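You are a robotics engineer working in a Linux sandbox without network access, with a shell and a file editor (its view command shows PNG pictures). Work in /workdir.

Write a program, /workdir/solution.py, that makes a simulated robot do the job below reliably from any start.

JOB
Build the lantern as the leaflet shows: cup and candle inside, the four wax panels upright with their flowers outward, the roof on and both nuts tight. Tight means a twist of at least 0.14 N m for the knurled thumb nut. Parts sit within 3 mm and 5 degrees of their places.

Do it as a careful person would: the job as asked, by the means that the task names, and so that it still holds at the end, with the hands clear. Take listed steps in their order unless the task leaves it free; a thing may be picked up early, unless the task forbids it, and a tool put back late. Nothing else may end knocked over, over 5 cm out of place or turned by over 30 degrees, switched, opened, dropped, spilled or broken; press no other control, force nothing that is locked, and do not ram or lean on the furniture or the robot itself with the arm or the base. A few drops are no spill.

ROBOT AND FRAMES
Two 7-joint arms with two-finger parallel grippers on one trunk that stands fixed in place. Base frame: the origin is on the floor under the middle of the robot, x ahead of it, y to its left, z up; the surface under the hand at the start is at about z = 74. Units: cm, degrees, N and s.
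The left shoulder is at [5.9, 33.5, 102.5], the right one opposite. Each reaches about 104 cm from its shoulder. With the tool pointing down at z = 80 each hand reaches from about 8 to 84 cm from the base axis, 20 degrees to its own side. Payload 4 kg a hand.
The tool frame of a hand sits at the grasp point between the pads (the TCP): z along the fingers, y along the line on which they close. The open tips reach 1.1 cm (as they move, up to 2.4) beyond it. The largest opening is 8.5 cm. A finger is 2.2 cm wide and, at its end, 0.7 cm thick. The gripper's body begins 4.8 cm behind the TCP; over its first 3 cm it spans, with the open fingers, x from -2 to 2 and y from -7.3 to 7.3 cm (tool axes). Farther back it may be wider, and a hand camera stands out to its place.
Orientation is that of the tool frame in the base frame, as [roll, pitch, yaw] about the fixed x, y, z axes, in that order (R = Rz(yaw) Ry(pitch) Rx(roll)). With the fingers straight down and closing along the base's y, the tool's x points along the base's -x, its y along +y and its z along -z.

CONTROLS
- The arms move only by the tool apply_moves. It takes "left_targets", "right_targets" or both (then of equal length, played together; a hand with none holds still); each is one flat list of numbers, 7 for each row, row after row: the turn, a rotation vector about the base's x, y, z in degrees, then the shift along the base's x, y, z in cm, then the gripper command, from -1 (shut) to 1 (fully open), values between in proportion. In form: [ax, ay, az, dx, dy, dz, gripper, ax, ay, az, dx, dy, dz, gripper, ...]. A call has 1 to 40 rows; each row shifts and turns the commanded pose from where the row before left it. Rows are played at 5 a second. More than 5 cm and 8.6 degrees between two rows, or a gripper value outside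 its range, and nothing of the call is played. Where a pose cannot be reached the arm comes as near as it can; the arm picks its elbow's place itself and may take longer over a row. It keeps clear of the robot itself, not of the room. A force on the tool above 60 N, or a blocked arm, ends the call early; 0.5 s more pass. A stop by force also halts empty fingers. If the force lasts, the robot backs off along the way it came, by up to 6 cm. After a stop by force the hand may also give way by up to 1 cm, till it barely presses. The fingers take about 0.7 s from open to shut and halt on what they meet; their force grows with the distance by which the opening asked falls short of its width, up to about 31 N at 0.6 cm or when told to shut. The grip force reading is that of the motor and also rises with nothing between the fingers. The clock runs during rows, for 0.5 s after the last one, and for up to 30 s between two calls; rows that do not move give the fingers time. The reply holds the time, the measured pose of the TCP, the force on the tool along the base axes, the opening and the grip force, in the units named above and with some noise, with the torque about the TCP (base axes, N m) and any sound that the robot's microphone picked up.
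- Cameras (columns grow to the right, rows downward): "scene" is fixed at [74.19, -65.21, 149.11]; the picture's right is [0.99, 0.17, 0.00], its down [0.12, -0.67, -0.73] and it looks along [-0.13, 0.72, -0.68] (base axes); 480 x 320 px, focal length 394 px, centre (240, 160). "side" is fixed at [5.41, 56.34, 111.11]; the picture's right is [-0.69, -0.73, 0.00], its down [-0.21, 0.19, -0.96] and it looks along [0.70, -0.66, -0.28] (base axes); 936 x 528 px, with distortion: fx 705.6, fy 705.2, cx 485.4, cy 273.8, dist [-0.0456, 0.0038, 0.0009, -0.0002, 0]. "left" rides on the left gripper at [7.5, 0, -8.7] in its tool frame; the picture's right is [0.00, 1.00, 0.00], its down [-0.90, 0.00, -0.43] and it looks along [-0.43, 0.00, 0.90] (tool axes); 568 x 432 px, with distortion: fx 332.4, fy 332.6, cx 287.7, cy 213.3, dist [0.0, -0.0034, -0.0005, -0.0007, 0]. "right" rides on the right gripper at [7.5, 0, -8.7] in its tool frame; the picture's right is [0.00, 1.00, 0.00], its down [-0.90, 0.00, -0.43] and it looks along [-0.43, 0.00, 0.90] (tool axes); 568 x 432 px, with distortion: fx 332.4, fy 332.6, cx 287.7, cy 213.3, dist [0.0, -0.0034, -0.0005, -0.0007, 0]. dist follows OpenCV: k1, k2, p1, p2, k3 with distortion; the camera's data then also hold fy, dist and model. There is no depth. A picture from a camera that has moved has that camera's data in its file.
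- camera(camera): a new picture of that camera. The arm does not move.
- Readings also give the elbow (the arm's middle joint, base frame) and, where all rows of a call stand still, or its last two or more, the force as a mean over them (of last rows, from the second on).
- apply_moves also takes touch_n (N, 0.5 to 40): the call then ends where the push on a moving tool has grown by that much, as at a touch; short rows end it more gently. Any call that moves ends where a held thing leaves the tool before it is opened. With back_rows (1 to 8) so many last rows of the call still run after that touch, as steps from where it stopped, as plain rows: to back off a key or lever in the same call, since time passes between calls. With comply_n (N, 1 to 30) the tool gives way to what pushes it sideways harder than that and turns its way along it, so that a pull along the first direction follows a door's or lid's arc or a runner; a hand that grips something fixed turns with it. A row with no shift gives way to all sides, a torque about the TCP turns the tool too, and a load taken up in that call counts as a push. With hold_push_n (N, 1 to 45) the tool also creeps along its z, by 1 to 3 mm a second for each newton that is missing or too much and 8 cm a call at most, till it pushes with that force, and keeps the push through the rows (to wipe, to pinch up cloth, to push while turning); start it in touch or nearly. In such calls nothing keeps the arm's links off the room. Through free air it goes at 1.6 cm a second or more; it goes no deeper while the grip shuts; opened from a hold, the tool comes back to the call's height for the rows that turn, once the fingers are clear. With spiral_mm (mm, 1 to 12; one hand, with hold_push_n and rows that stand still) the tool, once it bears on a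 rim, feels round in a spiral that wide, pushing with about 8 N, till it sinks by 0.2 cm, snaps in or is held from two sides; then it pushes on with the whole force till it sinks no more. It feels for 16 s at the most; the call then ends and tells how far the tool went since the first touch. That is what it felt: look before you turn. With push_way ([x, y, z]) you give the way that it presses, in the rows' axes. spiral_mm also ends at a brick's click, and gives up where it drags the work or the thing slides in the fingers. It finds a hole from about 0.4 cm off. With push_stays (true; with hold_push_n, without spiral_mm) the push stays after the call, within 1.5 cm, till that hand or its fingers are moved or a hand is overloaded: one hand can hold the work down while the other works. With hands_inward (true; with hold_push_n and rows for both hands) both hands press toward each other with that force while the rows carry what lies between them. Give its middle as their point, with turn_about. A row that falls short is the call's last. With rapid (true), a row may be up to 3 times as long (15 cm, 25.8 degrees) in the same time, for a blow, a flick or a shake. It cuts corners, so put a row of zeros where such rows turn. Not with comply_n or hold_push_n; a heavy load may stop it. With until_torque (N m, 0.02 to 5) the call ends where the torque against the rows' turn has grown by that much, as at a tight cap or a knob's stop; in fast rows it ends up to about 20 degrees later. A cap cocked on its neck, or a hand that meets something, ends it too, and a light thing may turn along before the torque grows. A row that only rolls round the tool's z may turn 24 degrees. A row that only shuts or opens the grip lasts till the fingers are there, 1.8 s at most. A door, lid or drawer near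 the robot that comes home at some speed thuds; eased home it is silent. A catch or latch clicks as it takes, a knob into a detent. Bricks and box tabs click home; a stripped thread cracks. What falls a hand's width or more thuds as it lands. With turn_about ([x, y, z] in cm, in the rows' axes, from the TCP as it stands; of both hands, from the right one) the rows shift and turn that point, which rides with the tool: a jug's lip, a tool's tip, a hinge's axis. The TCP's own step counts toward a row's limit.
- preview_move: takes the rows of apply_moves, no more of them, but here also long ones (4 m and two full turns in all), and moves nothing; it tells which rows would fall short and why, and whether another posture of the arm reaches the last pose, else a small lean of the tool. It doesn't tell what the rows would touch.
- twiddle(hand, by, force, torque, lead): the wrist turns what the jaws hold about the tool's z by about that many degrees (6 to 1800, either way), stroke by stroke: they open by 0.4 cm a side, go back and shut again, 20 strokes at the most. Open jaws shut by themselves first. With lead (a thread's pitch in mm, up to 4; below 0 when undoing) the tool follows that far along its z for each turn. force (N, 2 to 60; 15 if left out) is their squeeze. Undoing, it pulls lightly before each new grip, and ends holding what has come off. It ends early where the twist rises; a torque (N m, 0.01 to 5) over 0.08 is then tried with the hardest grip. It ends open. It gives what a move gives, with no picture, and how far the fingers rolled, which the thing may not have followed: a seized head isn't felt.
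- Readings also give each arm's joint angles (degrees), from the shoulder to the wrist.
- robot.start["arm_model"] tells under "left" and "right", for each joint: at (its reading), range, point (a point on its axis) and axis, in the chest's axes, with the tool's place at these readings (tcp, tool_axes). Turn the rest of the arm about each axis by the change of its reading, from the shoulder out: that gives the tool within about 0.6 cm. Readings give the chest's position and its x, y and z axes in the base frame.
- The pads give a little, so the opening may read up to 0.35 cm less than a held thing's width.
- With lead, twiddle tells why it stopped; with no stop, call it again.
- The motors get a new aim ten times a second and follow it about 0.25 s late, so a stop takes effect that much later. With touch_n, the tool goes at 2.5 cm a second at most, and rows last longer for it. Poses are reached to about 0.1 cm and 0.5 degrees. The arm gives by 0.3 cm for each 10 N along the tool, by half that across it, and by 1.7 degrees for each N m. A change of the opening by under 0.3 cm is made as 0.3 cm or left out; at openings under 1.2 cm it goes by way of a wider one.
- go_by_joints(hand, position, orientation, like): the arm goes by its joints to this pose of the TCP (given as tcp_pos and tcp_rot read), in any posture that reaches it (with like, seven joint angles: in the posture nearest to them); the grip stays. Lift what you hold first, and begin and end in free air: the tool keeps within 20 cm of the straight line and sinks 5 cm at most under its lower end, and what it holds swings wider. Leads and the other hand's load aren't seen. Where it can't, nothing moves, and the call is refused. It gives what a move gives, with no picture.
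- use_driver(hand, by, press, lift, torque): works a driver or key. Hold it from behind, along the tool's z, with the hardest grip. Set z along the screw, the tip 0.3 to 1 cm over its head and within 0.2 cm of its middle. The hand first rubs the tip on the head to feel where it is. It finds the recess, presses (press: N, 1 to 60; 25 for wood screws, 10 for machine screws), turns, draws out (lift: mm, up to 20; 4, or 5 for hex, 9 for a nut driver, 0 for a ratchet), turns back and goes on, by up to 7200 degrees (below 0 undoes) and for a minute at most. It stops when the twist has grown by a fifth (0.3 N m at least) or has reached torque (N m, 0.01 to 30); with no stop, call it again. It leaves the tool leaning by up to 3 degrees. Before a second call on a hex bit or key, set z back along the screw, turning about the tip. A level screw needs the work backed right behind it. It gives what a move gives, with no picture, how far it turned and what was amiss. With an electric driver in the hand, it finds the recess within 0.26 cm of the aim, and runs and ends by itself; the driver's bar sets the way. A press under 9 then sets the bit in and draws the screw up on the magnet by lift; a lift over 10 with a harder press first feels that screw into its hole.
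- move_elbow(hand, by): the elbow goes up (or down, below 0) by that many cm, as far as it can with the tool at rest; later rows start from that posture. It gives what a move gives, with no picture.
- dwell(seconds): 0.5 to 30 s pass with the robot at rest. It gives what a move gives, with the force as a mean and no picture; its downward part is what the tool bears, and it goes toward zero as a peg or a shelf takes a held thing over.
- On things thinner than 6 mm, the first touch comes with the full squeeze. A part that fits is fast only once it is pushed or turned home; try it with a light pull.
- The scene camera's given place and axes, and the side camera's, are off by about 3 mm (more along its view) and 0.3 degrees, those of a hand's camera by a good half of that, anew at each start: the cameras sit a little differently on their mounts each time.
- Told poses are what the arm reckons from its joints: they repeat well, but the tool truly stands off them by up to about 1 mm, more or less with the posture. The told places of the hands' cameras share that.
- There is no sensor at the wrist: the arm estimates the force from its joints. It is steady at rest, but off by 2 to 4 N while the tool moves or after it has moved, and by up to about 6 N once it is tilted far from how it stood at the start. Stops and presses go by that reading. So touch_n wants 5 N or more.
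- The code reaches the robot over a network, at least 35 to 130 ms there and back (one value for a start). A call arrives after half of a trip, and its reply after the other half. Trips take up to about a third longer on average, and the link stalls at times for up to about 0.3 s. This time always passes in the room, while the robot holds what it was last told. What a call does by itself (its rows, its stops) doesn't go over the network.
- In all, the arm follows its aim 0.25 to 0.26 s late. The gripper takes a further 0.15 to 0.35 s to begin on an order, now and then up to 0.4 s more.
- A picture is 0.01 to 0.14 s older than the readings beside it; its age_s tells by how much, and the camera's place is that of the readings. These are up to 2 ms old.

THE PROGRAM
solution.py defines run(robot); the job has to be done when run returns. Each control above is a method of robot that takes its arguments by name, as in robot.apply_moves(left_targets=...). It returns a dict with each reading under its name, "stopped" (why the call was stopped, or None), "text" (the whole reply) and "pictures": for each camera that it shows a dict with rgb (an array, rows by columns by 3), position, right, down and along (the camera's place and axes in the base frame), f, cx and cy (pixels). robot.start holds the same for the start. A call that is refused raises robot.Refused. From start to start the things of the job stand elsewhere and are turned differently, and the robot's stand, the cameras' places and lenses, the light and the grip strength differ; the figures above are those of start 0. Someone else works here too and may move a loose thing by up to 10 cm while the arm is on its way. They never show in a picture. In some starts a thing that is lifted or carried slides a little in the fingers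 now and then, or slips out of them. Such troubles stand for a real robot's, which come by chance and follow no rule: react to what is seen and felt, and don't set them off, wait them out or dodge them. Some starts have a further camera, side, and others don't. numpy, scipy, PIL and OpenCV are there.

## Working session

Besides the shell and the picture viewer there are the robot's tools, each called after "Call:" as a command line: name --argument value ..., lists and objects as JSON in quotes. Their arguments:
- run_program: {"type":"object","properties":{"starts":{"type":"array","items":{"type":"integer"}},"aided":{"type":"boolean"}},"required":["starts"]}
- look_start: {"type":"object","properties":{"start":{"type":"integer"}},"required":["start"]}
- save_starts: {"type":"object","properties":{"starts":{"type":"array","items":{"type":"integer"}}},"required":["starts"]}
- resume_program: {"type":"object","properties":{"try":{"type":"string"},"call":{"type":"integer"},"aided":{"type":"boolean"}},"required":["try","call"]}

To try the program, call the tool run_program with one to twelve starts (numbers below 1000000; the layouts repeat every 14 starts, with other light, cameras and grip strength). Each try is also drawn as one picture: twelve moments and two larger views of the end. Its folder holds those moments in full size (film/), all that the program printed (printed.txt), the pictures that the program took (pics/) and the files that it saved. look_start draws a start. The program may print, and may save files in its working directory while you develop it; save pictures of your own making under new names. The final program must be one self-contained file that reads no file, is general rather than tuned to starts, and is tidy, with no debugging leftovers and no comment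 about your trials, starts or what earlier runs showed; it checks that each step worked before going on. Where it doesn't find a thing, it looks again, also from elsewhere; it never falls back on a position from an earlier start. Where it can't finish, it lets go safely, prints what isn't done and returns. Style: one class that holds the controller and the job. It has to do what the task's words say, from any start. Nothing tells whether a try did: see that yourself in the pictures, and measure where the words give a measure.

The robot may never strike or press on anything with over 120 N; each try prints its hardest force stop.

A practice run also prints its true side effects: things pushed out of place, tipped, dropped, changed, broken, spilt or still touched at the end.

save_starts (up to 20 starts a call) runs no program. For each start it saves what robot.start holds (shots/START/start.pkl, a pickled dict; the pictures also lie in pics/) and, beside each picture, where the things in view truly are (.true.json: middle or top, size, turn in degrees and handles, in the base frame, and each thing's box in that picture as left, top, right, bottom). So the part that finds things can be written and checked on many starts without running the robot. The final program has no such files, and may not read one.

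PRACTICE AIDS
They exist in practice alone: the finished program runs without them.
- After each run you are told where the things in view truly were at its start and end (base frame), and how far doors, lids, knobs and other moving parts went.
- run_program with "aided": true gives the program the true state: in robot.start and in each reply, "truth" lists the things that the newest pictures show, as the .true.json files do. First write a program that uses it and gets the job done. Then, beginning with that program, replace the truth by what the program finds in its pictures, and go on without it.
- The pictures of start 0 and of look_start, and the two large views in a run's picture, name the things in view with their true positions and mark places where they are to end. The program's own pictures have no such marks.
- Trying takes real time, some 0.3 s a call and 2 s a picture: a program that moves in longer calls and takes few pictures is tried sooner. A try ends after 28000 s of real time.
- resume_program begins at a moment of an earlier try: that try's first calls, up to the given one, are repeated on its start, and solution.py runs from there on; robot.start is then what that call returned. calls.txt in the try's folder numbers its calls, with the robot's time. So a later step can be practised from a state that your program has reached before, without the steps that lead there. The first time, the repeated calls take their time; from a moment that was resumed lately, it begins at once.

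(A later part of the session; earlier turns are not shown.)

```bash
cd /workdir && cp src/a_vision.py dev/a_v9.py && cp src/b_job.py dev/b_v9.py && cat src/a_vision.py
```

```text
"""Builds the wax panel lantern: cup, candle, four panels, roof and two thumb nuts.

Things are found by matching simple solid models to the pictures of the hand cameras.
Lengths are in cm, angles in degrees and forces in N; a pose is a 4 x 4 matrix.
"""
from itertools import chain, combinations, islice, product
from operator import attrgetter, itemgetter
from types import SimpleNamespace as Record

import cv2
import numpy as np
from numpy.linalg import inv, norm
from scipy.ndimage import binary_opening, gaussian_filter1d, label
from scipy.spatial import ConvexHull
from scipy.spatial.transform import Rotation

# ---------------------------------------------------------------- poses

UP = np.array([0.0, 0.0, 1.0])


def pose(place=(0, 0, 0), turn=(0, 0, 0)):
    """The pose with this origin and this rotation vector."""
    T = np.eye(4)
    T[:3, :3] = Rotation.from_rotvec(turn, degrees=True).as_matrix()
    T[:3, 3] = place
    return T


def put(T, points):
    return np.asarray(points, float) @ T[:3, :3].T + T[:3, 3]


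def turn_of(T):
    return Rotation.from_matrix(T[:3, :3]).as_rotvec(degrees=True)


def bearing(vector):
    return np.degrees(np.arctan2(vector[1], vector[0]))


def toward(angle):
    return np.array([np.cos(np.radians(angle)), np.sin(np.radians(angle)), 0.0])


def wrap(angle):
    return (angle + 180) % 360 - 180


def tilt_of(T):
    """The angle between a pose's z axis and the vertical."""
    return np.degrees(np.arccos(np.clip(T[2, 2], -1, 1)))


def downward(place, heading, lean=0.0):
    """A tool pose with the fingers down, the camera toward heading and the tips leaning that way."""
    return pose(place, heading * UP) @ pose(turn=(180, 0, 0)) @ pose(turn=(0, lean, 0))


# ---------------------------------------------------------------- solid models

TABLE, DARK, BRASS, RED, WAX, WOOD, UNKNOWN = range(7)
COLOURS = np.array([[115, 145, 168], [48, 49, 51], [150, 120, 35], [185, 55, 80],
                    [190, 185, 165], [130, 98, 62], [0, 0, 0]], np.float32)


def circle(radius, x=0.0, y=0.0, count=32):
    angles = np.arange(count) * 2 * np.pi / count
    return np.c_[x + radius * np.cos(angles), y + radius * np.sin(angles)]


def box(x0, x1, y0, y1):
    return np.array([[x0, y0], [x1, y0], [x1, y1], [x0, y1]], float)


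def rounded(half_x, half_y, radius):
    angles = np.radians(np.add.outer([0, 90, 180, 270], [0, 22.5, 45, 67.5, 90])).ravel()
    centres = np.repeat([[1, 1], [-1, 1], [-1, -1], [1, -1]], 5, 0) * [half_x - radius, half_y - radius]
    return centres + radius * np.c_[np.cos(angles), np.sin(angles)]


def at_height(points, z):
    return np.c_[points, np.full(len(points), z)]


def solid(foot, z0, z1, stuff, top=None):
    """A convex prism or frustum, as its face planes and its edges (two ends, two face normals)."""
    low, high = at_height(foot, z0), at_height(foot if top is None else top, z1)
    next_low, next_high = np.roll(low, -1, 0), np.roll(high, -1, 0)
    side = np.cross(next_low - low, high - low)
    side /= norm(side, axis=1)[:, None]
    side *= np.sign(np.sum(side * (low + high - (low + high).mean(0)), 1))[:, None]
    up = np.tile(UP, (len(low), 1))
    planes = np.r_[np.c_[side, np.sum(side * low, 1)], [[0, 0, -1, -z0], [0, 0, 1, z1]]]
    edges = np.concatenate([np.stack([low, next_low, side, -up], 1), np.stack([high, next_high, side, up], 1),
                            np.stack([low, high, side, np.roll(side, 1, 0)], 1)])
    return Record(planes=planes, edges=edges, first=np.array([0]), stuff=np.array([stuff]))


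def joined(*shapes):
    starts = np.cumsum([0] + [len(shape.planes) for shape in shapes])
    return Record(planes=np.concatenate([shape.planes for shape in shapes]),
                  edges=np.concatenate([shape.edges for shape in shapes]),
                  first=np.concatenate([shape.first + start for shape, start in zip(shapes, starts)]),
                  stuff=np.concatenate([shape.stuff for shape in shapes]))


def moved(shape, T):
    normals = shape.planes[:, :3] @ T[:3, :3].T
    edges = shape.edges @ T[:3, :3].T
    edges[:, :2] += T[:3, 3]
    return Record(planes=np.c_[normals, shape.planes[:, 3] + normals @ T[:3, 3]], edges=edges,
                  first=shape.first, stuff=shape.stuff)


def distance(shape, points):
    """A lower bound of each point's distance from the shape."""
    beyond = points @ shape.planes[:, :3].T - shape.planes[:, 3]
    return np.maximum.reduceat(beyond, shape.first, axis=-1).min(-1)


def cast(shape, eye, points):
    """Where the rays from the eye first meet the shape (1 is at the points), and what stuff they meet."""
    slope = (points - eye) @ shape.planes[:, :3].T
    slope[np.abs(slope) < 1e-9] = 1e-9
    way = (shape.planes[:, 3] - shape.planes[:, :3] @ eye) / slope
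    enter = np.maximum.reduceat(np.where(slope < 0, way, -np.inf), shape.first, 1)
    leave = np.minimum.reduceat(np.where(slope > 0, way, np.inf), shape.first, 1)
    enter[(enter > leave) | (enter < 0)] = np.inf
    first = enter.min(1)
    return first, np.where(np.isinf(first), TABLE, shape.stuff[enter.argmin(1)])


# ---------------------------------------------------------------- the kit

TABLE_Z = 74.0
WORK_MIDDLE, WORK_SPAN = (66, 0), 46     # the square in front of the robot in which things are looked for
BASE_TOP, POST_TOP, STUD_TOP = 1.4, 8.7, 10.0
RECESS_FLOOR, CUP_FLOOR, ROOF_PLATE = 0.9, 0.2, 0.3
GROOVE, POST = 4.4, 4.6      # from the frame's middle to a groove, and to the middle of a post
PANEL_HALF, PANEL_HEIGHT = 3.95, 7.2
SLOT_FLOOR, BLOCK_TOP = 0.6, 2.0
NUT_LEAD_IN = 0.4            # how far a nut sinks over its stud before the thread begins
SLOTS = (-7.2, -2.4, 2.4, 7.2)
CORNERS = np.array([[1, 1], [-1, 1], [-1, -1], [1, -1]])
STUDS = POST * CORNERS[::2]
STUD = joined(solid(circle(0.3, count=16), POST_TOP, STUD_TOP - 0.18, BRASS),
              solid(circle(0.3, count=16), STUD_TOP - 0.18, STUD_TOP, BRASS, circle(0.18, count=16)))
WALL = solid(box(-150, 150, 21, 100), 0, 150, UNKNOWN)      # behind the leaflet


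def frame_shape():
    sections = (box(4.0, 5.2, 4.0, 5.2), box(3.6, 4.01, 4.85, 5.2), box(4.85, 5.2, 3.6, 4.01), box(3.6, 4.1, 3.6, 4.1))
    return joined(solid(rounded(5.7, 5.7, 0.4), 0.12, BASE_TOP, DARK),
                  *[solid(section * corner, BASE_TOP, POST_TOP, DARK) for corner in CORNERS for section in sections],
                  *[moved(STUD, pose((x, y, 0))) for x, y in STUDS])


def square_ring(half_x, half_y, count=4):
    corners = CORNERS * [half_x, half_y]
    return np.concatenate([a + (b - a) * k / count for a, b in zip(corners, np.roll(corners, 1, 0))
                           for k in range(count)]).reshape(-1, 2)


def lined_up(x0, x1, y, count):
    return np.c_[np.linspace(x0, x1, count), np.full(count, y)]


# Each kind has a shape, its height, the turn after which it looks the same (0 if round), its radius on the
# table, and probes: points at one height that show a certain colour from every side.
KINDS = {
    'leaflet': Record(
        shape=joined(solid(box(-21, 21, 0, 19.5), 0, 26.5, UNKNOWN, box(-21, 21, 18.5, 19.5)), WALL),
        height=26.5, period=360, radius=21.0,
        probes=[('pale', 0.6, lined_up(-20, 20, 0.7, 15)), ('solid', 6.0, lined_up(-20, 20, 5.5, 9)),
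                ('solid', 0.0, lined_up(-19, 19, 9.0, 9)), ('free', 0.0, lined_up(-20, 20, -1.2, 15)),
                ('free', 0.0, np.array([[-22.5, 1.0], [22.5, 1.0], [-22.5, 4.0], [22.5, 4.0]]))]),
    'frame': Record(
        shape=frame_shape(), height=STUD_TOP, period=180, radius=8.0,
        probes=[('dark', 0.8, np.r_[square_ring(5.0, 5.0), circle(2.0, count=4)]),
                ('dark', 5.0, POST * CORNERS), ('dark', 7.8, POST * CORNERS), ('warm', 9.3, STUDS),
                ('free', 0.0, square_ring(7.0, 7.0))]),
    'block': Record(
        shape=joined(*[solid(box(-4.8, 4.8, y0, y1), 0, BLOCK_TOP, WOOD) for y0, y1 in
                       ((-9.2, -7.5), (-6.9, -2.7), (-2.1, 2.1), (2.7, 6.9), (7.5, 9.2))],
                     solid(box(-4.7, 4.7, -9.0, 9.0), 0, BLOCK_TOP - 0.02, DARK)),
        height=BLOCK_TOP, period=180, radius=10.4,
        probes=[('timber', 1.8, square_ring(4.3, 8.7, 6)),
                ('warm', 1.8, np.concatenate([lined_up(-3, 3, y, 3) for y in (-8.5, -4.8, 0, 4.8, 8.5)])),
                ('free', 0.0, square_ring(5.9, 10.3, 6))]),
    'roof': Record(
        shape=joined(solid(rounded(5.8, 5.8, 0.5), 0, ROOF_PLATE, DARK),
                     solid(circle(3.6), ROOF_PLATE, 1.8, DARK, circle(1.69)), solid(circle(1.69), 1.8, 4.3, DARK),
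                     solid(circle(1.75), 4.3, 4.6, BRASS), solid(circle(1.45), 4.3, 4.601, DARK)),
        height=4.6, period=90, radius=8.0,
        probes=[('dark', 0.2, square_ring(5.1, 5.1)), ('warm', 4.5, circle(1.6, count=12)),
                ('dark', 4.5, circle(0.5, count=4)), ('free', 0.0, square_ring(6.8, 6.8))]),
    'cup': Record(
        shape=solid(circle(2.2), 0, 2.2, BRASS), height=2.2, period=0, radius=2.2,
        probes=[('gold', 1.0, circle(0.9, count=6)), ('warm', 1.8, circle(1.8, count=10)),
                ('free', 0.0, circle(3.4, count=12))]),
    'candle': Record(
        shape=solid(circle(1.8), 0, 4.2, RED), height=5.4, period=0, radius=1.8,
        probes=[('red', 1.0, circle(1.2, count=8)), ('red', 4.0, circle(1.3, count=8)),
                ('free', 0.0, circle(3.2, count=12))]),
    'nut': Record(
        shape=joined(solid(circle(0.62), 0, 0.55, BRASS), solid(circle(1.03), 0.55, 1.55, BRASS),
                     solid(circle(1.03), 1.55, 1.7, BRASS, circle(0.9))),
        height=1.7, period=0, radius=1.05,
        probes=[('gold', 1.2, circle(0.3, count=3)), ('warm', 1.2, circle(0.7, count=6)),
                ('free', 0.0, circle(2.0, count=10)), ('free', 1.2, circle(1.7, count=10))]),
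    'panel': Record(
        shape=moved(solid(rounded(PANEL_HALF, 3.6, 0.08), -0.25, 0.25, WAX), pose((0, 0, 3.6), (90, 0, 0))),
        height=PANEL_HEIGHT, period=180, radius=4.0, tipped=pose(),
        probes=[('pale', 7.0, lined_up(-3.5, 3.5, 0, 8))]),
}


def fallen(kind, tipped, height, radius, probes=()):
    """A kind that lies with its foot toward x; tipping it that way brings the pose `tipped` upright."""
    return Record(shape=moved(KINDS[kind].shape, tipped), height=height, period=360, radius=radius, probes=probes,
                  tipped=tipped)


# A part that has fallen over counts as a kind of its own. The wick tells which way a candle lies.
# A leaning nut rests on its collar and its knurl. An upturned nut shows its bore, and its side mirrors the table.
KINDS['toppled candle'] = fallen('candle', pose((2.1, 0, 1.8), (0, -90, 0)), 3.6, 3.0,
                                 [('timber', 1.8, lined_up(-3.1, -2.5, 0, 4))])
KINDS['toppled panel'] = fallen('panel', pose((3.6, 0, 0.25), (0, -90, 0)) @ pose(turn=90 * UP), 0.5, 5.3,
                                [('pale', 0.5, lined_up(-3.5, 3.5, x, 8)[:, ::-1]) for x in (-3.1, 0, 3.1)]
                                + [('not pale', 0.5, lined_up(-3.5, 3.5, x, 8)[:, ::-1]) for x in (-4.4, 4.4)]
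                                + [('not pale', 0.5, lined_up(-4.7, 4.7, x, 2)[:, ::-1]) for x in (-2.5, 2.5)])
KINDS['toppled nut'] = fallen('nut', pose((0.85, 0, 1.03), (0, -90, 0)), 2.06, 1.3)
KINDS['leaning nut'] = fallen('nut', pose((0.7, 0, 0.48), (0, -51, 0)), 2.25, 1.3)
KINDS['upturned nut'] = Record(
    shape=joined(solid(circle(1.03), 0, 1.0, TABLE), solid(circle(1.04), 1.0, 1.05, BRASS),
                 solid(circle(0.62), 1.0, 1.7, BRASS), solid(circle(0.32), 1.0, 1.701, DARK)),
    height=1.7, period=0, radius=1.05, probes=(), tipped=pose((1.03, 0, 0.85), (0, -90, 0)))
FALLEN = {'candle': ('toppled candle',), 'nut': ('leaning nut', 'toppled nut', 'upturned nut')}
LYING = ('toppled panel', *chain(*FALLEN.values()))

# How a toppled panel may rest: on the table, on the block, sloping from one to the other, or against a neighbour.
RESTS = [pose(z * UP, (0, slope, 0)) for z, slope in ((0, 0), (BLOCK_TOP, 0), (1.3, -20), (4.8, 53))]


def seats(place, quarters):
    return [pose(turn=90 * quarter * UP) @ pose(place) for quarter in quarters]


# How each part is held: its width between the pads, the heights of the finger tips and of the top of the hold
# above its foot, and where. How it is fitted: its seats in the frame, the turns about the vertical that a seat
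# allows, the level in the frame at which it first meets its guide, how far short of its seat it may be let go,
# and how far off its seat it may then seem. A panel's flowers face its -y.
PARTS = {
    'frame': Record(width=1.6, tips=5.7, top=POST_TOP, holds=4.4 * CORNERS, headings=range(0, 360, 90)),
    'cup': Record(width=4.4, tips=0.8, top=2.2, holds=[(0, 0)], headings=range(0, 360, 15),
                  seats=seats((0, 0, RECESS_FLOOR), [0]), turns=(0, 90, 180, 270),
                  entry=BASE_TOP, short=0.28, leeway=0.45),
    'candle': Record(width=3.6, tips=2.4, top=4.2, holds=[(0, 0)], headings=range(0, 360, 15),
                     seats=seats((0, 0, RECESS_FLOOR + CUP_FLOOR), [0]), turns=(0, 90, 180, 270),
                     entry=RECESS_FLOOR + 2.2, short=0.9, leeway=0.55),
    'panel': Record(width=0.5, tips=4.6, top=PANEL_HEIGHT, holds=[(0, 0)], headings=(0, 180),
                    seats=seats((0, -GROOVE, BASE_TOP), range(4)), turns=(0,),
                    entry=POST_TOP, short=1.0, leeway=0.3),
    'roof': Record(width=3.4, tips=2.3, top=4.6, holds=[(0, 0)], headings=range(0, 360, 15),
                   seats=seats((0, 0, POST_TOP), [0]), turns=(0, 180),
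                   entry=STUD_TOP, short=0.3, leeway=0.35),
    'nut': Record(width=2.08, tips=0.5, top=1.6, holds=[(0, 0)], headings=range(0, 360, 15),
                  seats=seats((POST, POST, STUD_TOP - NUT_LEAD_IN), [0, 2]), turns=(0, 90, 180, 270),
                  entry=STUD_TOP, short=0.2, leeway=0.35),
    'toppled candle': Record(width=3.6, tips=0.65, top=3.6, holds=[(-0.2, 0)], headings=(0, 180)),
    'toppled panel': Record(width=2 * PANEL_HALF, tips=0.13, top=0.5, holds=[(-0.5, 0)], headings=(0, 180)),
    'leaning nut': Record(width=2.08, tips=0.2, top=2.0, holds=[(-0.3, 0)], headings=range(0, 360, 30)),
    'toppled nut': Record(width=1.9, tips=0.2, top=2.0, holds=[(-0.4, 0)], headings=range(0, 360, 30)),
    'upturned nut': Record(width=2.08, tips=0.2, top=1.2, holds=[(0, 0)], headings=range(0, 360, 30)),
}

# ---------------------------------------------------------------- the hand

CAMERA = pose((7.5, 0, -8.7)) @ pose(turn=(0, -25.48, 0)) @ pose(turn=(0, 0, 90))
FULL_OPENING = 8.5
WRIST = 30.95       # from the TCP back to the wrist's centre
UPPER_ARM, FOREARM = 42.1, 31.4
PAD_LENGTH, PAD_HALF_WIDTH, PAD_THICKNESS, PAD_ROUNDING = 3.75, 1.1, 0.7, 0.35


def tip_reach(opening):
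    """How far the finger tips reach beyond the TCP; they advance as the linkage shuts."""
    return np.sqrt(32.66 - (opening / 2 - 0.5) ** 2) - 3.3


def wrist_bend(wrist, tool):
    """The angle between the hand and the forearm, with the elbow up and the wrist so far from the shoulder."""
< truncated lines 294-368 >
...e), 'blue': ramp(-warmth, 0.12, 0.165),
            'dark': dim * ramp(-warmth, -0.2, -0.1) * (1 - free),
            'red': ramp((red - green) / (red + green + 20), 0.15, 0.3) * ramp(-yellow, -0.08, 0.0)}


def make_view(picture, tool, mount, opening):
    """A hand camera's picture with its pose; mount corrects the camera's nominal place on the tool."""
    rgb = balanced(picture['rgb'])
    return Record(rgb=rgb, tones=tones(rgb), maps=None, screens=[], T=tool @ CAMERA @ mount, tool=tool,
                  opening=opening, focal=np.array([picture['f'], picture.get('fy', picture['f'])]),
                  centre=np.array([picture['cx'], picture['cy']]) - 0.5, lens=picture.get('dist', np.zeros(5)))


def altered(view, **changes):
    return Record(**{**vars(view), 'maps': None, **changes})


def hand_in(view):
    return moved(joined(pads_shape(view.opening), links_shape(view.opening)), view.tool)


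def project(view, points):
    local = (points - view.T[:3, 3]) @ view.T[:3, :3]
    depth = np.maximum(local[..., 2], 1e-3)
    x, y = np.clip(local[..., 0] / depth, -3, 3), np.clip(local[..., 1] / depth, -3, 3)
    k1, k2, p1, p2 = view.lens[:4]
    r2 = np.minimum(x * x + y * y, 2)
    scale = 1 + k1 * r2 + k2 * r2 * r2
    return np.stack([x * scale + 2 * p1 * x * y + p2 * (r2 + 2 * x * x),
                     y * scale + 2 * p2 * x * y + p1 * (r2 + 2 * y * y)], -1) * view.focal + view.centre


def sample(image, pixels):
    """The image's values at a two-dimensional array of pixel places; zero outside."""
    return cv2.remap(image, pixels.astype(np.float32), None, cv2.INTER_LINEAR)


def maps_of(view):
    """The view's colour maps, blanked where the hand or a screening shape hides the table; 'seen' marks the rest."""
    if view.maps is None:
        height, width = view.rgb.shape[:2]
        columns, rows = np.meshgrid(np.arange(2, width, 4), np.arange(2, height, 4))
        rays = np.c_[(np.c_[columns.ravel(), rows.ravel()] - view.centre) / view.focal, np.ones(rows.size)]
        ways = [cast(shape, view.T[:3, 3], put(view.T, rays))[0] for shape in (hand_in(view), *view.screens)]
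        clear = np.isinf(ways).all(0).reshape(rows.shape)
        seen = cv2.erode(cv2.resize(clear.astype(np.float32), (width, height)), np.ones((9, 9), np.uint8))
        view.maps = {name: fits * seen for name, fits in colour_maps(view.rgb).items()}
        view.maps['seen'] = seen
    return view.maps


def floor_grid(centre, span, step):
    """A square grid of points on the table."""
    axis = np.arange(-round(span / step), round(span / step) + 1) * step
    return np.stack(np.meshgrid(centre[0] + axis, centre[1] + axis, [TABLE_Z], indexing='ij'), -1)[:, :, 0]


def evidence(views, colour, points):
    """How well points fit a colour: free space needs one view that sees the table, a solid needs them all."""
    pixels = [project(view, points) for view in views]
    fits = np.array([sample(maps_of(view)[colour], at) for view, at in zip(views, pixels)])
    seen = np.sum([sample(maps_of(view)['seen'], at) for view, at in zip(views, pixels)], 0)
    unseen = np.maximum(1 - seen, 0)
    return (fits.max(0) if colour == 'free' else fits.sum(0) / np.maximum(seen, 1)) + 0.35 * unseen


def likeness(views, kind, T):
    """How well a thing's own colours show where it would be in this pose, from 0 to 1."""
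    return min((evidence(views, colour, put(T, at_height(points, z))[None]).mean()
                for colour, z, points in KINDS[kind].probes if colour != 'free'), default=0.0)


def table_outline(views):
    """The lines (x, y, offset) that bound the largest stretch of blue table in the views."""
    grid = floor_grid(WORK_MIDDLE, WORK_SPAN, 0.5)
    blue = cv2.blur(evidence(views, 'blue', grid), (3, 3)) > 0.55
    labels, _ = label(binary_opening(blue, np.ones((5, 5))))
    return ConvexHull(grid[labels == 1 + np.bincount(labels.ravel())[1:].argmax()][:, :2]).equations


def search(views, kind, centre, span, step=0.4, rest=pose()):
    """The likeliest places around a centre of a kind of thing that rests so, as (score, pose), the best first."""
    probes = [(colour, put(rest, at_height(points, z))) for colour, z, points in KINDS[kind].probes]
    border = int(max(norm(points[:, :2], axis=1).max() for _, points in probes) / step) + 2
    grid = floor_grid(centre, span + border * step, step)
    layers = [evidence(views, colour, grid + points[0, 2] * UP).astype(np.float32) for colour, points in probes]
    size = len(grid) - 2 * border
    best, best_yaw = np.zeros((size, size)), np.zeros((size, size))
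    for yaw in np.arange(0, KINDS[kind].period or 1, 3 if kind == 'leaflet' else 5):
        score = 1.0
        for layer, (_, points) in zip(layers, probes):
            cells = np.round(put(pose(turn=yaw * UP), points)[:, :2] / step).astype(int) + border
            score = score * (0.02 + sum(layer[i:i + size, j:j + size] for i, j in cells) / len(cells))
        best_yaw[score > best] = yaw
        best = np.maximum(best, score)
    best = cv2.GaussianBlur(best, (0, 0), 0.7) ** (1 / len(probes))
    places = grid[border:-border, border:-border]
    found = []
    for _ in range(5):
        cell = np.unravel_index(best.argmax(), best.shape)
        found.append((best[cell], pose(places[cell], best_yaw[cell] * UP) @ rest))
        best[norm(places - places[cell], axis=2) < max(2.0, 0.6 * KINDS[kind].radius)] = 0
    return found


def outline(view, shape, around):
    """Visible points on the shape's edges where two stuffs meet in the picture."""
    eye = view.T[:3, 3]
    start, end, normal_a, normal_b = shape.edges.transpose(1, 0, 2)
    front_a, front_b = np.sum((eye - start) * normal_a, 1) > 0, np.sum((eye - start) * normal_b, 1) > 0
    shown = (front_a != front_b) | (front_a & (np.sum(normal_a * normal_b, 1) < 0.7))
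    start, end = start[shown], end[shown]
    lengths = norm(project(view, start) - project(view, end), axis=1)
    counts = np.clip(np.round(lengths / 3), lengths > 0.5, 100).astype(int)
    edge = np.repeat(np.arange(len(counts)), counts)
    share = (np.arange(len(edge)) - np.repeat(np.cumsum(counts) - counts, counts) + 0.5) / counts[edge]
    points = start[edge] + (end - start)[edge] * share[:, None]
    across = np.cross((end - start)[edge], points - eye)
    across *= (norm(points - eye, axis=1) / norm(across, axis=1) / view.focal[0])[:, None]
    scene = joined(shape, *around)
    pixels = project(view, points)
    keep = np.all((pixels > 5) & (pixels < np.array(view.rgb.shape[1::-1]) - 6), 1)
    keep[keep] = cast(scene, eye, points[keep])[0] > 0.998
    points, across, pixels = points[keep], across[keep], pixels[keep]
    far_a, a, b, far_b = [cast(scene, eye, points + k * across)[1] for k in (-2.5, -0.05, 0.05, 2.5)]
    keep = (a == far_a) & (b == far_b) & (a != b) & (a != UNKNOWN) & (b != UNKNOWN)
    keep &= norm(TONES[a] - TONES[b], axis=1) > 0.6
    normals = project(view, points + across) - pixels
    normals /= norm(normals, axis=1)[:, None]
    return Record(points=points[keep], pixels=pixels[keep], normals=normals[keep],
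                  contrast=(TONES[b] - TONES[a])[keep])


def find_edges(view, line, reach):
    """For each outline point the nearest fitting edge in the picture, and whether there is one."""
    if not len(line.points):
        return line.pixels, np.zeros(0, bool)
    pitch = 0.25
    offsets = np.arange(-reach - 3, reach + 3.01, pitch)
    pixels = line.pixels[:, None] + offsets[:, None] * line.normals[:, None]
    index = np.arange(len(pixels))

    def slope(profiles, direction):
        along = np.einsum('ijk,ik->ij', profiles, direction) / (np.sum(direction ** 2, 1)[:, None] + 1e-6)
        return gaussian_filter1d(along, 0.7 / pitch, axis=1, order=1, mode='nearest') / pitch

    rough = slope(sample(view.tones, pixels), line.contrast)
    peaks = (rough >= np.roll(rough, 1, 1)) & (rough >= np.roll(rough, -1, 1)) & (np.abs(offsets) <= reach)
    strength = rough * peaks * (1 - 0.4 * (offsets / reach) ** 2)
    peak = np.clip(strength.argmax(1), 8, len(offsets) - 9)
    colours = sample(view.rgb, pixels)
    fine = slope(colours, colours[index, peak + 7] - colours[index, peak - 7])
    top = np.where(np.abs(offsets - offsets[peak, None]) <= 1, fine, -np.inf).argmax(1)
    before, at, after = fine[index, top - 1], fine[index, top], fine[index, top + 1]
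    shift = offsets[top] + pitch * np.clip(0.5 * (before - after) / np.minimum(before - 2 * at + after, -1e-9), -1, 1)
    return line.pixels + shift[:, None] * line.normals, strength.max(1) > 0.06


def align(trace, slack, reaches):
    """Finds the small motions (shift, turn) that lay outlines on the edges in their pictures.

    trace(*motions) lists (view, outline, locate), where locate(*other_motions) gives the outline's pixels.
    slack holds, for each motion, the expected sizes of its six components. Returns the motions as poses,
    the share of the outline that lies on edges, and the number of outline points.
    """
    def motions(x):
        return [pose(part[:3], part[3:]) for part in x.reshape(-1, 6)]

    slack = np.maximum(np.ravel(slack), 1e-4)
    x, units, support, count = np.zeros(len(slack)), np.eye(len(slack)), 0.0, 0
    for reach in reaches:
        marks = [(line, locate, *find_edges(view, line, reach)) for view, line, locate in trace(*motions(x))]
        count = sum(len(line.points) for line, *_ in marks)
        if count < 8:
            return motions(x), 0.0, count

        def misses(x):
            tried = motions(x)
            return np.concatenate([np.sum((locate(*tried) - edges) * line.normals, 1)[found]
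                                   for line, locate, edges, found in marks])

        miss = misses(x)
        change = np.stack([(misses(x + 1e-3 * unit) - miss) / 1e-3 for unit in units], 1) * slack
        for _ in range(4):
            weighted = change.T / (1 + (miss / (0.25 * reach)) ** 2) / max(0.25 * reach, 0.8) ** 2
            x = x - slack * np.linalg.solve(weighted @ change + units, weighted @ miss + x / slack)
            miss = misses(x)
        support = np.sum(np.exp(-miss ** 2 / 2)) / count
    return motions(x), support, count


def fit(views, shape, T, slack, around=(), pivot=None, reaches=(12, 6, 3, 2)):
    """Refines a shape's pose. slack is in the axes of pivot (the pose itself if left out)."""
    pivot = T if pivot is None else pivot
    local = inv(pivot) @ T

    def trace(motion):
        for view in views:
            line = outline(view, moved(shape, pivot @ motion @ local), [hand_in(view), *around])
            points = put(inv(pivot @ motion), line.points)
            yield view, line, lambda other, v=view, p=points: project(v, put(pivot @ other, p))

    (motion,), support, count = align(trace, [slack], reaches)
    return Record(T=pivot @ motion @ local, support=support, count=count)


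def best_fit(views, shape, starts, slack, around, pivot=None):
    matches = [fit(views, shape, T, slack, around, pivot) for T in starts]
    return max(matches, key=lambda match: match.support * min(match.count, 30))


def fit_propped(views, shape, T, around):
    """The fit of a flat thing near this pose that rests with one edge on something low."""
    level = pose((*T[:2, 3], TABLE_Z), bearing(T[:3, 0]) * UP)
    starts = [level @ pose(0.8 * UP, 8 * toward(angle)) for angle in range(0, 360, 45)]
    return best_fit(views, shape, starts, (0.7, 0.7, 0.5, 4, 4, 3), around)


def fit_posture(views, kind, place, around):
    """Whether a part near this place stands or how it has fallen, as its kind and its fit."""
    ranked = []
    for posture in (kind, *FALLEN[kind]):
        shape, period = KINDS[posture].shape, KINDS[posture].period
        for yaw in range(0, period or 1, 30):
            match = fit(views, shape, pose(place, yaw * UP), (1, 1, 0, 0, 0, 15 * (period > 0)), around)
            mark = likeness(views, posture, match.T) if posture != kind else 0
            ranked.append((match.support + max(mark - 0.3, 0), posture, match))
    return max(ranked, key=itemgetter(0))[1:]


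def fit_mount(views, shape, T, slack, around=()):
    """How a camera truly sits on its hand, from views of a shape whose own pose has this slack."""
    def trace(mount, motion):
        for view in views:
            line = outline(altered(view, T=view.T @ mount), moved(shape, T @ motion), [hand_in(view), *around])
            points = put(inv(T @ motion), line.points)
            yield view, line, lambda a, b, v=view, p=points: project(v, put(v.T @ inv(a) @ inv(v.T) @ T @ b, p))

    (mount, motion), support, _ = align(trace, [(0.2, 0.2, 0.3, 0.25, 0.25, 0.25), slack], (14, 8, 4, 2, 2))
    return Record(mount=mount, T=T @ motion, support=support)


def panel_slide(view, T):
    """How far a held panel is below this pose. Seen edge-on, it ends at the first step in colour past the pads."""
    corners = put(inv(view.tool) @ T, [(x, 0, PANEL_HEIGHT) for x in (-PANEL_HALF, PANEL_HALF)])
    x, _, depth = min(corners, key=itemgetter(0))
    depths = tip_reach(view.opening) - np.arange(0.6, 3.3, 0.02)
    strip = np.stack(np.meshgrid(x, np.linspace(-0.15, 0.15, 9), depths), -1)[:, 0]
    profile = tones(sample(view.rgb, project(view, put(view.tool, strip))).mean(0)) * [0.5, 3, 0.5]
    steps = norm(gaussian_filter1d(profile, 4.5, 0, 1, mode='nearest'), axis=1)
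    clear = np.flatnonzero(steps > 0.028)
    return depths[clear[0] + steps[clear[0]:clear[0] + 20].argmax()] - depth if len(clear) else 0.0


def flower_share(views, T, side, around):
    """How much of a panel's face (side is -1 or 1 along its y) is coloured, and how many pixels show it."""
    xs, zs = np.meshgrid(np.linspace(-2.8, 2.8, 15), np.linspace(3.6, 6.2, 8))
    points = put(T, np.c_[xs.ravel(), np.full(xs.size, 0.26 * side), zs.ravel()])
    coloured = area = 0.0
    for view in views:
        eye = view.T[:3, 3]
        rays = eye - points
        facing = side * rays @ T[:3, 1] / norm(rays, axis=1)
        pixels = project(view, points)[None]
        shown = (facing > 0.2) & (sample(maps_of(view)['seen'], pixels)[0] > 0.9)
        shown &= cast(joined(*around), eye, points)[0] > 0.99
        weight = shown * 0.15 * facing * (view.focal[0] / norm(rays, axis=1)) ** 2
        red, green, blue = np.log(sample(view.rgb, pixels)[0] + 12).T
        coloured += weight @ ((red - green > 0.2) | (blue - green > 0.15))
        area += weight.sum()
    return coloured / max(area, 1), area


def spot_contrast(view, points, inner, outer):
    """For each point of a level face, how much the colour within inner differs from the ring at outer."""
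    def colours(radius):
        ring = points[:, None] + at_height(circle(radius, count=8), 0)
        return sample(view.rgb, project(view, ring))

    seen = sample(maps_of(view)['seen'], project(view, points)[None])[0] > 0.9
    return seen * norm(colours(inner).mean(1) - np.median(colours(outer), 1), axis=1)
```

```bash
cd /workdir && sed -n 290,372p src/a_vision.py
```

```text
def wrist_bend(wrist, tool):
    """The angle between the hand and the forearm, with the elbow up and the wrist so far from the shoulder."""
    reach = norm(wrist)
    droop = np.arccos(min((reach ** 2 + FOREARM ** 2 - UPPER_ARM ** 2) / (2 * reach * FOREARM), 1.0))
    rise = np.arcsin(wrist[2] / reach) - droop
    return np.degrees(np.arccos(tool[:3, 2] @ (np.cos(rise) * toward(bearing(wrist)) + np.sin(rise) * UP)))


def pads_shape(opening):
    face = rounded(PAD_HALF_WIDTH, PAD_LENGTH / 2, PAD_ROUNDING)
    pad = solid(face, -PAD_THICKNESS / 2, PAD_THICKNESS / 2, DARK)
    y, z = (opening + PAD_THICKNESS) / 2, tip_reach(opening) - PAD_LENGTH / 2
    return joined(*[moved(pad, pose((0, side * y, z), (90, 0, 0))) for side in (-1, 1)])


def links_shape(opening):
    """A generous cover of the finger links behind the pads."""
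    y, tip = opening / 2, tip_reach(opening)
    solids = []
    for side in ([1, -1], [1, 1]):
        solids += [solid(box(-0.9, 0.9, y + 0.6, y + 2.2) * side, tip - 3.5, tip - 0.1, UNKNOWN,
                         box(-0.9, 0.9, y + 0.6, y + 1.5) * side),
                   solid(box(-1.5, 1.5, y - 0.05, y + 2.4) * side, tip - 6.5, tip - 3.4, UNKNOWN),
                   solid(box(-2.0, 2.0, min(y + 0.3, 1.0), 7.5) * side, -8.0, tip - 4.4, UNKNOWN,
                         box(-2.0, 2.0, y + 0.3, y + 3.4) * side)]
    return joined(*solids)


def hand_balls(opening):
    """Balls (x, y, z, radius in the tool frame) that cover the gripper, its camera and the wrist."""
    y, tip = opening / 2, tip_reach(opening)
    balls = [(x, y + 0.4, tip - back, 0.5) for x in (-0.65, 0.65) for back in (0.5, 1.5, 2.5, 3.5)]
    balls += [(0, y + 0.8, tip - back, 0.8) for back in (1.5, 2.8)]
    balls += [(0, y + 1.3, tip - 4.7, 1.5), (0, min(y + 2.4, 5.6), tip - 6.3, 2.0), (0, 2.2, -6.6, 2.1),
              (0, 4.9, -8.3, 2.0), (5.5, 2.5, -17.5, 2.6)]
    balls += [(x, -y, z, radius) for x, y, z, radius in balls]
    balls += [(0, 0, -z, 4.6) for z in (11, 14.5, 18, 22)] + [(7.9, 0, -9.8, 2.2), (5, 0, -11.5, 1.8)]
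    return np.array(balls + [(0, 0, -WRIST, 9.0)])


# ---------------------------------------------------------------- pictures

def ramp(value, low, high):
    return np.clip((value - low) / (high - low), 0, 1)


def tones(rgb):
    """Lightness, yellowness and redness, in which the stuffs differ whatever the shade."""
    log = np.log(np.maximum(rgb, 0) + 12)
    red, green, blue = np.moveaxis(log, -1, 0)
    return np.stack([log.mean(-1), np.minimum(red + green - 2 * blue, 1.0), np.minimum(2 * (red - green), 1.0)], -1)


TONES = tones(COLOURS)


def balanced(rgb):
    """The picture scaled so that the table, its bluest wide area, has the usual colour."""
    rgb = rgb.astype(np.float32)
    pixels = cv2.blur(rgb, (5, 5))[::4, ::4].reshape(-1, 3)
    pixels = pixels[pixels[:, 2] > 0.6 * np.percentile(pixels[:, 2], 80)]
    blueness = (pixels[:, 2] - pixels[:, 0]) / (pixels[:, 2] + pixels[:, 0] + 1)
    table = np.median(pixels[blueness >= np.percentile(blueness, 65)], 0)
    return rgb * (COLOURS[TABLE] / np.maximum(table, 1))


def colour_maps(rgb):
    """For each colour name, how well each pixel fits it, from 0 to 1."""
    red, green, blue = np.moveaxis(cv2.GaussianBlur(rgb, (0, 0), 0.6), -1, 0)
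    light = (red + green + blue) / COLOURS[TABLE].sum()
    warmth = (red - blue) / (red + blue + 20)
    yellow = (green - blue) / (green + blue + 20)
    free = ramp(light, 0.4, 0.52) * ramp(-warmth, 0.05, 0.1)
    warm, gold, dim = ramp(yellow, 0.06, 0.16), ramp(yellow, 0.24, 0.38), ramp(-light, -0.7, -0.52)
    pale = ramp(light, 0.6, 0.8) * ramp(warmth, -0.08, -0.03) * ramp(-warmth, -0.24, -0.17)
    return {'free': free, 'solid': 1 - free, 'warm': warm, 'pale': pale, 'not pale': 1 - pale, 'gold': gold,
            'timber': np.maximum(warm, pale), 'blue': ramp(-warmth, 0.12, 0.165),
            'dark': dim * ramp(-warmth, -0.2, -0.1) * (1 - free),
            'red': ramp((red - green) / (red + green + 20), 0.15, 0.3) * ramp(-yellow, -0.08, 0.0)}
```

```bash
cd /workdir && sed -n 1,340p src/b_job.py
```

```text
# ---------------------------------------------------------------- the controller and the job

HANDS = ('left', 'right')
ARM_REACH = 72.0        # from the shoulder to the wrist's centre, short of a straight arm
WORK_REACH = 69.3       # the same seen from above, with the hand upright over the frame
HAND_ROOM = 20.0        # between the hands
HIGH = 106.0            # a height of the TCP at which the hand passes over everything
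LOW_LIFT = 1.5          # of a thing that is moved over free table
FINGER_PLAY = 0.8       # between a pad and a part as the hand comes down
TOUCH = 7.0             # the rise in force that counts as a touch
NUT_PITCH = 1.0         # mm
SNUG, TIGHT = 0.15, 0.22    # N m; the job asks for 0.14
NUDGES = ((0, 0), (0, 0), (0.12, 0), (-0.12, 0), (0, 0.12), (0, -0.12))     # of the aim, try after try
LEANS = range(-20, 70, 10)      # of the hand, to reach things that are far off or close to others
TIPPING_LEAN = 55       # of the hand that takes a fallen part; it sets it down leaning the other way
PANEL_LEANS = range(-65, 70, 5)     # of the hand against the face of a toppled panel
ROUNDS, DEAD_ENDS = 20, 3       # after so many fresh looks, or so many plans that fail, the job is given up
PANELS = ('panel 1', 'panel 2', 'panel 3', 'panel 4')
NUTS = ('nut 1', 'nut 2')
STEPS = (('cup',), ('candle',), PANELS, ('roof',), NUTS)

# Where the hands look from, in rounds: the distance and bearing from the shoulder, and the lean.
LOOKOUTS = ({'left': ((50, -23, 12), (70, -18, 25)), 'right': ((52, 22, 12), (76, 15, 25))},
            {'left': ((48, -48, 5), (56, -4, 15), (76, -32, 32)), 'right': ((46, 45, 5), (62, -3, 20), (74, 30, 32))})

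# By what carries a thing: how far it may stray from where it is thought to be, and the poses to try first.
STRAYS = {None: Record(slack=(0.7, 0.7, 0, 0, 0, 3), starts=[pose()]),
          'block': Record(slack=(0.5, 0.2, 0, 1.5, 0, 1), starts=[pose(turn=(lean, 0, 0)) for lean in (0, -4, 4)]),
          'frame': Record(slack=(0.2, 0.2, 0.3, 1.5, 1.5, 1), starts=[pose(z * UP) for z in (0, 0.6, 1.2)])}


class Trouble(Exception):
    """A step did not go as it should."""


class NoWay(Trouble):
    """The planning found no way to do a step."""


class FellShort(Trouble):
    """An arm came to the end of its reach or of a joint."""


def kind_of(name):
    return name.rstrip(' 1234')


def other_hand(hand):
    return HANDS[1 - HANDS.index(hand)]


def raised(T, height):
    return pose(height * UP) @ T


def drawn_back(tool, way):
    return tool @ pose((0, 0, -way))


def straight(start, goal, pace, swing=0.0):
    """Poses from one to another, pace cm apart at most; swing is their turn about the vertical."""
    shift = (goal - start)[:3, 3]
    rest = turn_of(pose(turn=-swing * UP) @ goal @ inv(start))
    count = int(np.ceil(max(norm(shift) / pace, (abs(swing) + norm(rest)) / min(8.0, 8.0 * pace), 1)))
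    return [pose(start[:3, 3] + share * shift, share * swing * UP) @ pose(turn=share * rest) @ pose(-start[:3, 3])
            @ start for share in np.linspace(0, 1, count + 1)]


def footprint(kind):
    """Points that cover the place which a kind of part takes on the table."""
    rim = square_ring(5.8, 5.8, 8) if kind in ('frame', 'roof') else circle(KINDS[kind].radius, count=12)
    return at_height(np.r_[rim, 0.66 * rim, 0.33 * rim], 0)


def opening_for(name):
    """How far the fingers are open as they come down round a part."""
    return min(PARTS[kind_of(name)].width + 2 * FINGER_PLAY, FULL_OPENING)


def rise_over(kind, seat):
    """How high above its seat a part is carried."""
    return max(PARTS[kind].entry, POST_TOP) + 2.0 - seat[2, 3]


def cheapest(ways):
    return min(ways, key=itemgetter(0))


class LanternBuilder:
    def __init__(self, robot):
        self.robot = robot
        self.readings = dict(robot.start)
        chest = np.array(robot.start['chest position'])
        self.shoulder = {hand: chest + robot.start['arm_model'][hand]['point'][1] for hand in HANDS}
        self.home = {hand: downward((*(self.shoulder[hand][:2] + (41, 0)), HIGH - 2), 0) for hand in HANDS}
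        self.finger_order = {hand: 1.0 for hand in HANDS}
        self.mount = {}         # hand: the correction of its camera's told pose
        self.calibrated = set()     # the hands whose correction was refined over the frame
        self.things = {}        # name: what carries it (None, a hand or a thing) and its pose on that
        self.origin = {}        # kind: the same for the place outside the frame from which one was last taken
        self.table = None       # the lines that bound the table
        self.tried = []         # the grips tried so far
        self.done = []

    # ------------------------------------------------------------ the arms

    def order(self, control, **arguments):
        """Calls a control, keeps its readings and tells why it stopped, if it did."""
        reply = getattr(self.robot, control)(**arguments)
        self.readings.update(reply)
        return reply['stopped']

    def tool(self, hand):
        T = pose(self.readings[hand + '_tcp_pos'])
        T[:3, :3] = Rotation.from_euler('xyz', self.readings[hand + '_tcp_rot'], degrees=True).as_matrix()
        return T

    def opening(self, hand):
        return self.readings[hand + '_gripper_width']

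    def azimuth(self, hand, T):
        return bearing(T[:3, 3] - self.shoulder[hand])

    def spin(self, hand, T):
        """About how far the last joint is turned in a pose."""
        return wrap(bearing(T[:3, 0]) - self.azimuth(hand, T))

    def swing(self, hand, start, goal, joint=0.0):
        """The turn about the vertical between two poses that the last joint, now about there, allows."""
        spin = joint + wrap(self.spin(hand, start) - joint)
        return self.spin(hand, goal) - spin + wrap(self.azimuth(hand, goal) - self.azimuth(hand, start))

    def span(self, hand, T):
        return norm(T[:2, 3] - self.shoulder[hand][:2])

    def to_wrist(self, hand, T):
        return T[:3, 3] - WRIST * T[:3, 2] - self.shoulder[hand]

    def reaches(self, hand, *poses, leeway=0.0):
        """Whether a hand gets to these poses, well clear of the table, while the other one waits."""
        def possible(T):
            wrist = self.to_wrist(hand, T)
            return (36 - leeway < norm(wrist) <= ARM_REACH + leeway and tilt_of(T) > 113
                    and (T @ CAMERA)[2, 3] > TABLE_Z + 4.5 and wrist_bend(wrist, T) < 108 + leeway
                    and all(norm(place[:2] - waiting) > HAND_ROOM - leeway for place in (T[:, 3], shoulder + wrist)))

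        shoulder, waiting = self.shoulder[hand], self.home[other_hand(hand)][:2, 3]
        return all(map(possible, poses))

    def crew(self, T, radius=0.0):
        """The hands that can work all round a place, out to a radius."""
        return {hand for hand in HANDS if 35 + radius < self.span(hand, T) < WORK_REACH - radius
                and norm((T - self.home[other_hand(hand)])[:2, 3]) > HAND_ROOM + radius}

    def within_reach(self, hand, T):
        """The pose, drawn in toward the shoulder if it lies too far out."""
        wrist = self.to_wrist(hand, T)
        excess = norm(wrist[:2]) - np.sqrt((ARM_REACH + 0.4) ** 2 - wrist[2] ** 2)
        return pose(-max(excess, 0) * toward(bearing(wrist))) @ T

    def rows(self, hand, *ways):
        """The rows that lead through ways of poses."""
        return [[*turn_of(after @ inv(before)), *(after - before)[:3, 3], self.finger_order[hand]]
                for way in ways for before, after in zip(way, way[1:])]

    def still(self, hand):
        return [[0.0] * 6 + [self.finger_order[hand]]]

    def play(self, hand, rows, **options):
        """Plays rows and tells whether a touch that was asked for ended them."""
        for first in range(0, len(rows), 40):
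            targets = [float(number) for row in rows[first:first + 40] for number in row]
            stopped = self.order('apply_moves', **{hand + '_targets': targets}, **options)
            name = self.load(hand)
            if name and self.opening(hand) < PARTS[kind_of(name)].width - 0.35:
                del self.things[name]
                raise Trouble(f'the {name} slipped out of the fingers')
            if stopped and 'touch_n' in options:
                return True
            if stopped:
                raise Trouble(stopped)
        return False

    def move(self, hand, goal, pace=2.0, **options):
        return self.play(hand, self.rows(hand, straight(self.tool(hand), goal, pace)), **options)

    def feel(self, hand, way, force=TOUCH):
        """Goes along a way of (pose, pace) until something resists; tells whether it did."""
        starts = [self.tool(hand)] + [T for T, _ in way]
        lines = [straight(start, goal, pace) for start, (goal, pace) in zip(starts, way)]
        return self.play(hand, self.rows(hand, *lines), touch_n=force)

    def set_fingers(self, hand, opening):
        order = min(2 * opening / FULL_OPENING - 1, 1.0)
        if order != self.finger_order[hand]:
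            self.finger_order[hand] = order
            self.play(hand, self.still(hand))

    def travel(self, hand, goal, level=None):
        """Goes up to a level, over to the goal and down, turning the way that the last joint allows."""
        start, goal = self.tool(hand), self.within_reach(hand, goal)
        level = self.free_level(hand) if level is None else level
        up, over = [self.within_reach(hand, raised(T, max(level - T[2, 3], 0))) for T in (start, goal)]
        joint = self.readings[hand + '_joint angles'][6] * (1 if hand == 'right' else -1)
        across = [self.within_reach(hand, T) for T in straight(up, over, 3.5, self.swing(hand, up, over, joint))]
        self.play(hand, self.rows(hand, straight(start, up, 2.5), across, straight(over, goal, 2.5)) + self.still(hand))
        if norm(self.tool(hand)[:3, 3] - goal[:3, 3]) > 2:
            raise FellShort(f'the {hand} hand did not get where it was sent')

    def approach(self, hand, goal, point=(0, 0, 0)):
        """Comes to a pose along the fingers, in steps that take out the arm's error at a point of the tool.

        Tells whether it got there without touching anything.
        """
        way = 0.8
        touched = self.feel(hand, [(drawn_back(goal, way), 0.5)], TOUCH + 1)
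        for step in (0.4, 0.4, 0.0, 0.0):
            error = put(drawn_back(goal, way), point) - put(self.tool(hand), point)
            if touched or (step == 0 and norm(error[:2]) < 0.07):
                break
            row = [0, 0, 0, *(0.6 * error + step * goal[:3, 2]), self.finger_order[hand]]
            touched = self.play(hand, [row], touch_n=TOUCH + 1)
            way -= step
        return not touched

    def park(self, hand):
        """Puts a hand aside with its elbow up, where it is out of the other hand's way."""
        def away():
            return norm(self.tool(hand)[:3, 3] - home[:3, 3]) > 1

        home = self.home[hand]
        try:
            if away():
                self.travel(hand, home)
        except FellShort:       # a hand that leans back has to straighten in order to rise
            tool = self.tool(hand)
            self.move(hand, self.within_reach(hand, downward((*tool[:2, 3], home[2, 3]), bearing(tool[:3, 0]))))
        for _ in range(2):
            try:
                if away() or np.abs(self.readings[hand + '_joint angles'][::2]).max() > 10:
                    self.order('go_by_joints', hand=hand, position=home[:3, 3].tolist(),
                               orientation=[180.0, 0.0, 0.0], like=[0.0, 15.0, 0.0, 90.0, 0.0, 75.0, 0.0])
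                return
            except self.robot.Refused:
                self.order('move_elbow', hand=hand, by=40.0)

    def park_both(self):
        for hand in sorted(HANDS, key=lambda hand: abs(self.tool(hand)[1, 3])):
            self.park(hand)

    # ------------------------------------------------------------ what is known of the things

    def where(self, name):
        if name is None:
            return np.eye(4)
        if name in HANDS:
            return self.tool(name)
        if name not in self.things:
            raise Trouble(f'the {name} was not found')
        return self.where(self.things[name].carrier) @ self.things[name].local

    def record(self, name, T, carrier=None):
        self.things[name] = Record(carrier=carrier, local=inv(self.where(carrier)) @ T)

    def carried_by(self, carrier):
        return [name for name, thing in self.things.items() if thing.carrier == carrier]

    def load(self, hand):
        return next(iter(self.carried_by(hand)), None)

    def shapes(self, *but):
        return [moved(KINDS[kind_of(name)].shape, self.where(name)) for name in self.things if name not in but]

    def next_parts(self):
        """The parts of the first step that is not finished."""
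        return next(filter(None, ([name for name in step if name not in self.done] for step in STEPS)), [])

    def on_stud(self, name):
        thing = self.things[name]
        return name in NUTS and thing.carrier == 'frame' and norm(STUDS - thing.local[:2, 3], axis=1).min() < 0.4

    def top_of(self, name):
        return self.where(name)[2, 3] + KINDS[kind_of(name)].height

    def free_height(self, load):
        """How high a load is carried: over the other things, but the frame low, as it would swing in the fingers."""
        tops = [self.top_of(name) - TABLE_Z for name in self.things if name not in (load, 'leaflet')]
        return LOW_LIFT if load == 'frame' else max([STUD_TOP, *tops]) + 2.0

    def free_level(self, hand):
        """The height of the TCP at which the hand and its load pass over the things on the table."""
        load = self.load(hand)
        below = self.tool(hand)[2, 3] - self.where(load)[2, 3] if load else 2.5
        return TABLE_Z + self.free_height(load) + below

    def clearance(self, tool, opening, obstacles):
        balls = hand_balls(opening)
        return np.min(distance(obstacles, put(tool, balls[:, :3])) - balls[:, 3])

    # ------------------------------------------------------------ looking

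    def look(self, hand):
        picture = self.robot.camera(camera=hand)['pictures'][hand]
        return make_view(picture, self.tool(hand), self.mount.get(hand, np.eye(4)), self.opening(hand))

    def look_around(self, hand, T):
        """Views of a place on the table from three sides."""
        views = []
        self.park(other_hand(hand))
        for spin in (-120, 0, 120):
            self.travel(hand, downward((*T[:2, 3], TABLE_Z + 17), self.azimuth(hand, T) + spin))
            self.set_fingers(hand, FULL_OPENING)
            views.append(self.look(hand))
        return views

    def calibrate_roughly(self, views):
        """Finds how a hand's camera sits on its mount from where the pads show, and corrects the views."""
        match = max((fit_mount([view], pads_shape(view.opening), view.tool, np.zeros(6)) for view in views),
                    key=attrgetter('support'))
        mount = match.mount if match.support > 0.5 else pose()
        for view in views:
            view.T = view.T @ mount
        return mount

    def calibrate(self, hand):
        """Refines how a hand's camera sits on its mount, by looking at the frame."""
        frame = self.where('frame')
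        views = self.look_around(hand, frame)
        match = fit_mount(views, KINDS['frame'].shape, frame, STRAYS[None].slack, self.shapes('frame'))
        if match.support < 0.55:
            raise Trouble('the frame is no longer where it was')
        self.mount[hand] = self.mount[hand] @ match.mount
        self.calibrated.add(hand)
        self.record('frame', match.T)

    def sight(self, views, name, least=0.35):
        """Refines a thing's pose and tells whether it shows about where it is thought to be."""
        kind, carrier = KINDS[kind_of(name)], self.things[name].carrier
```

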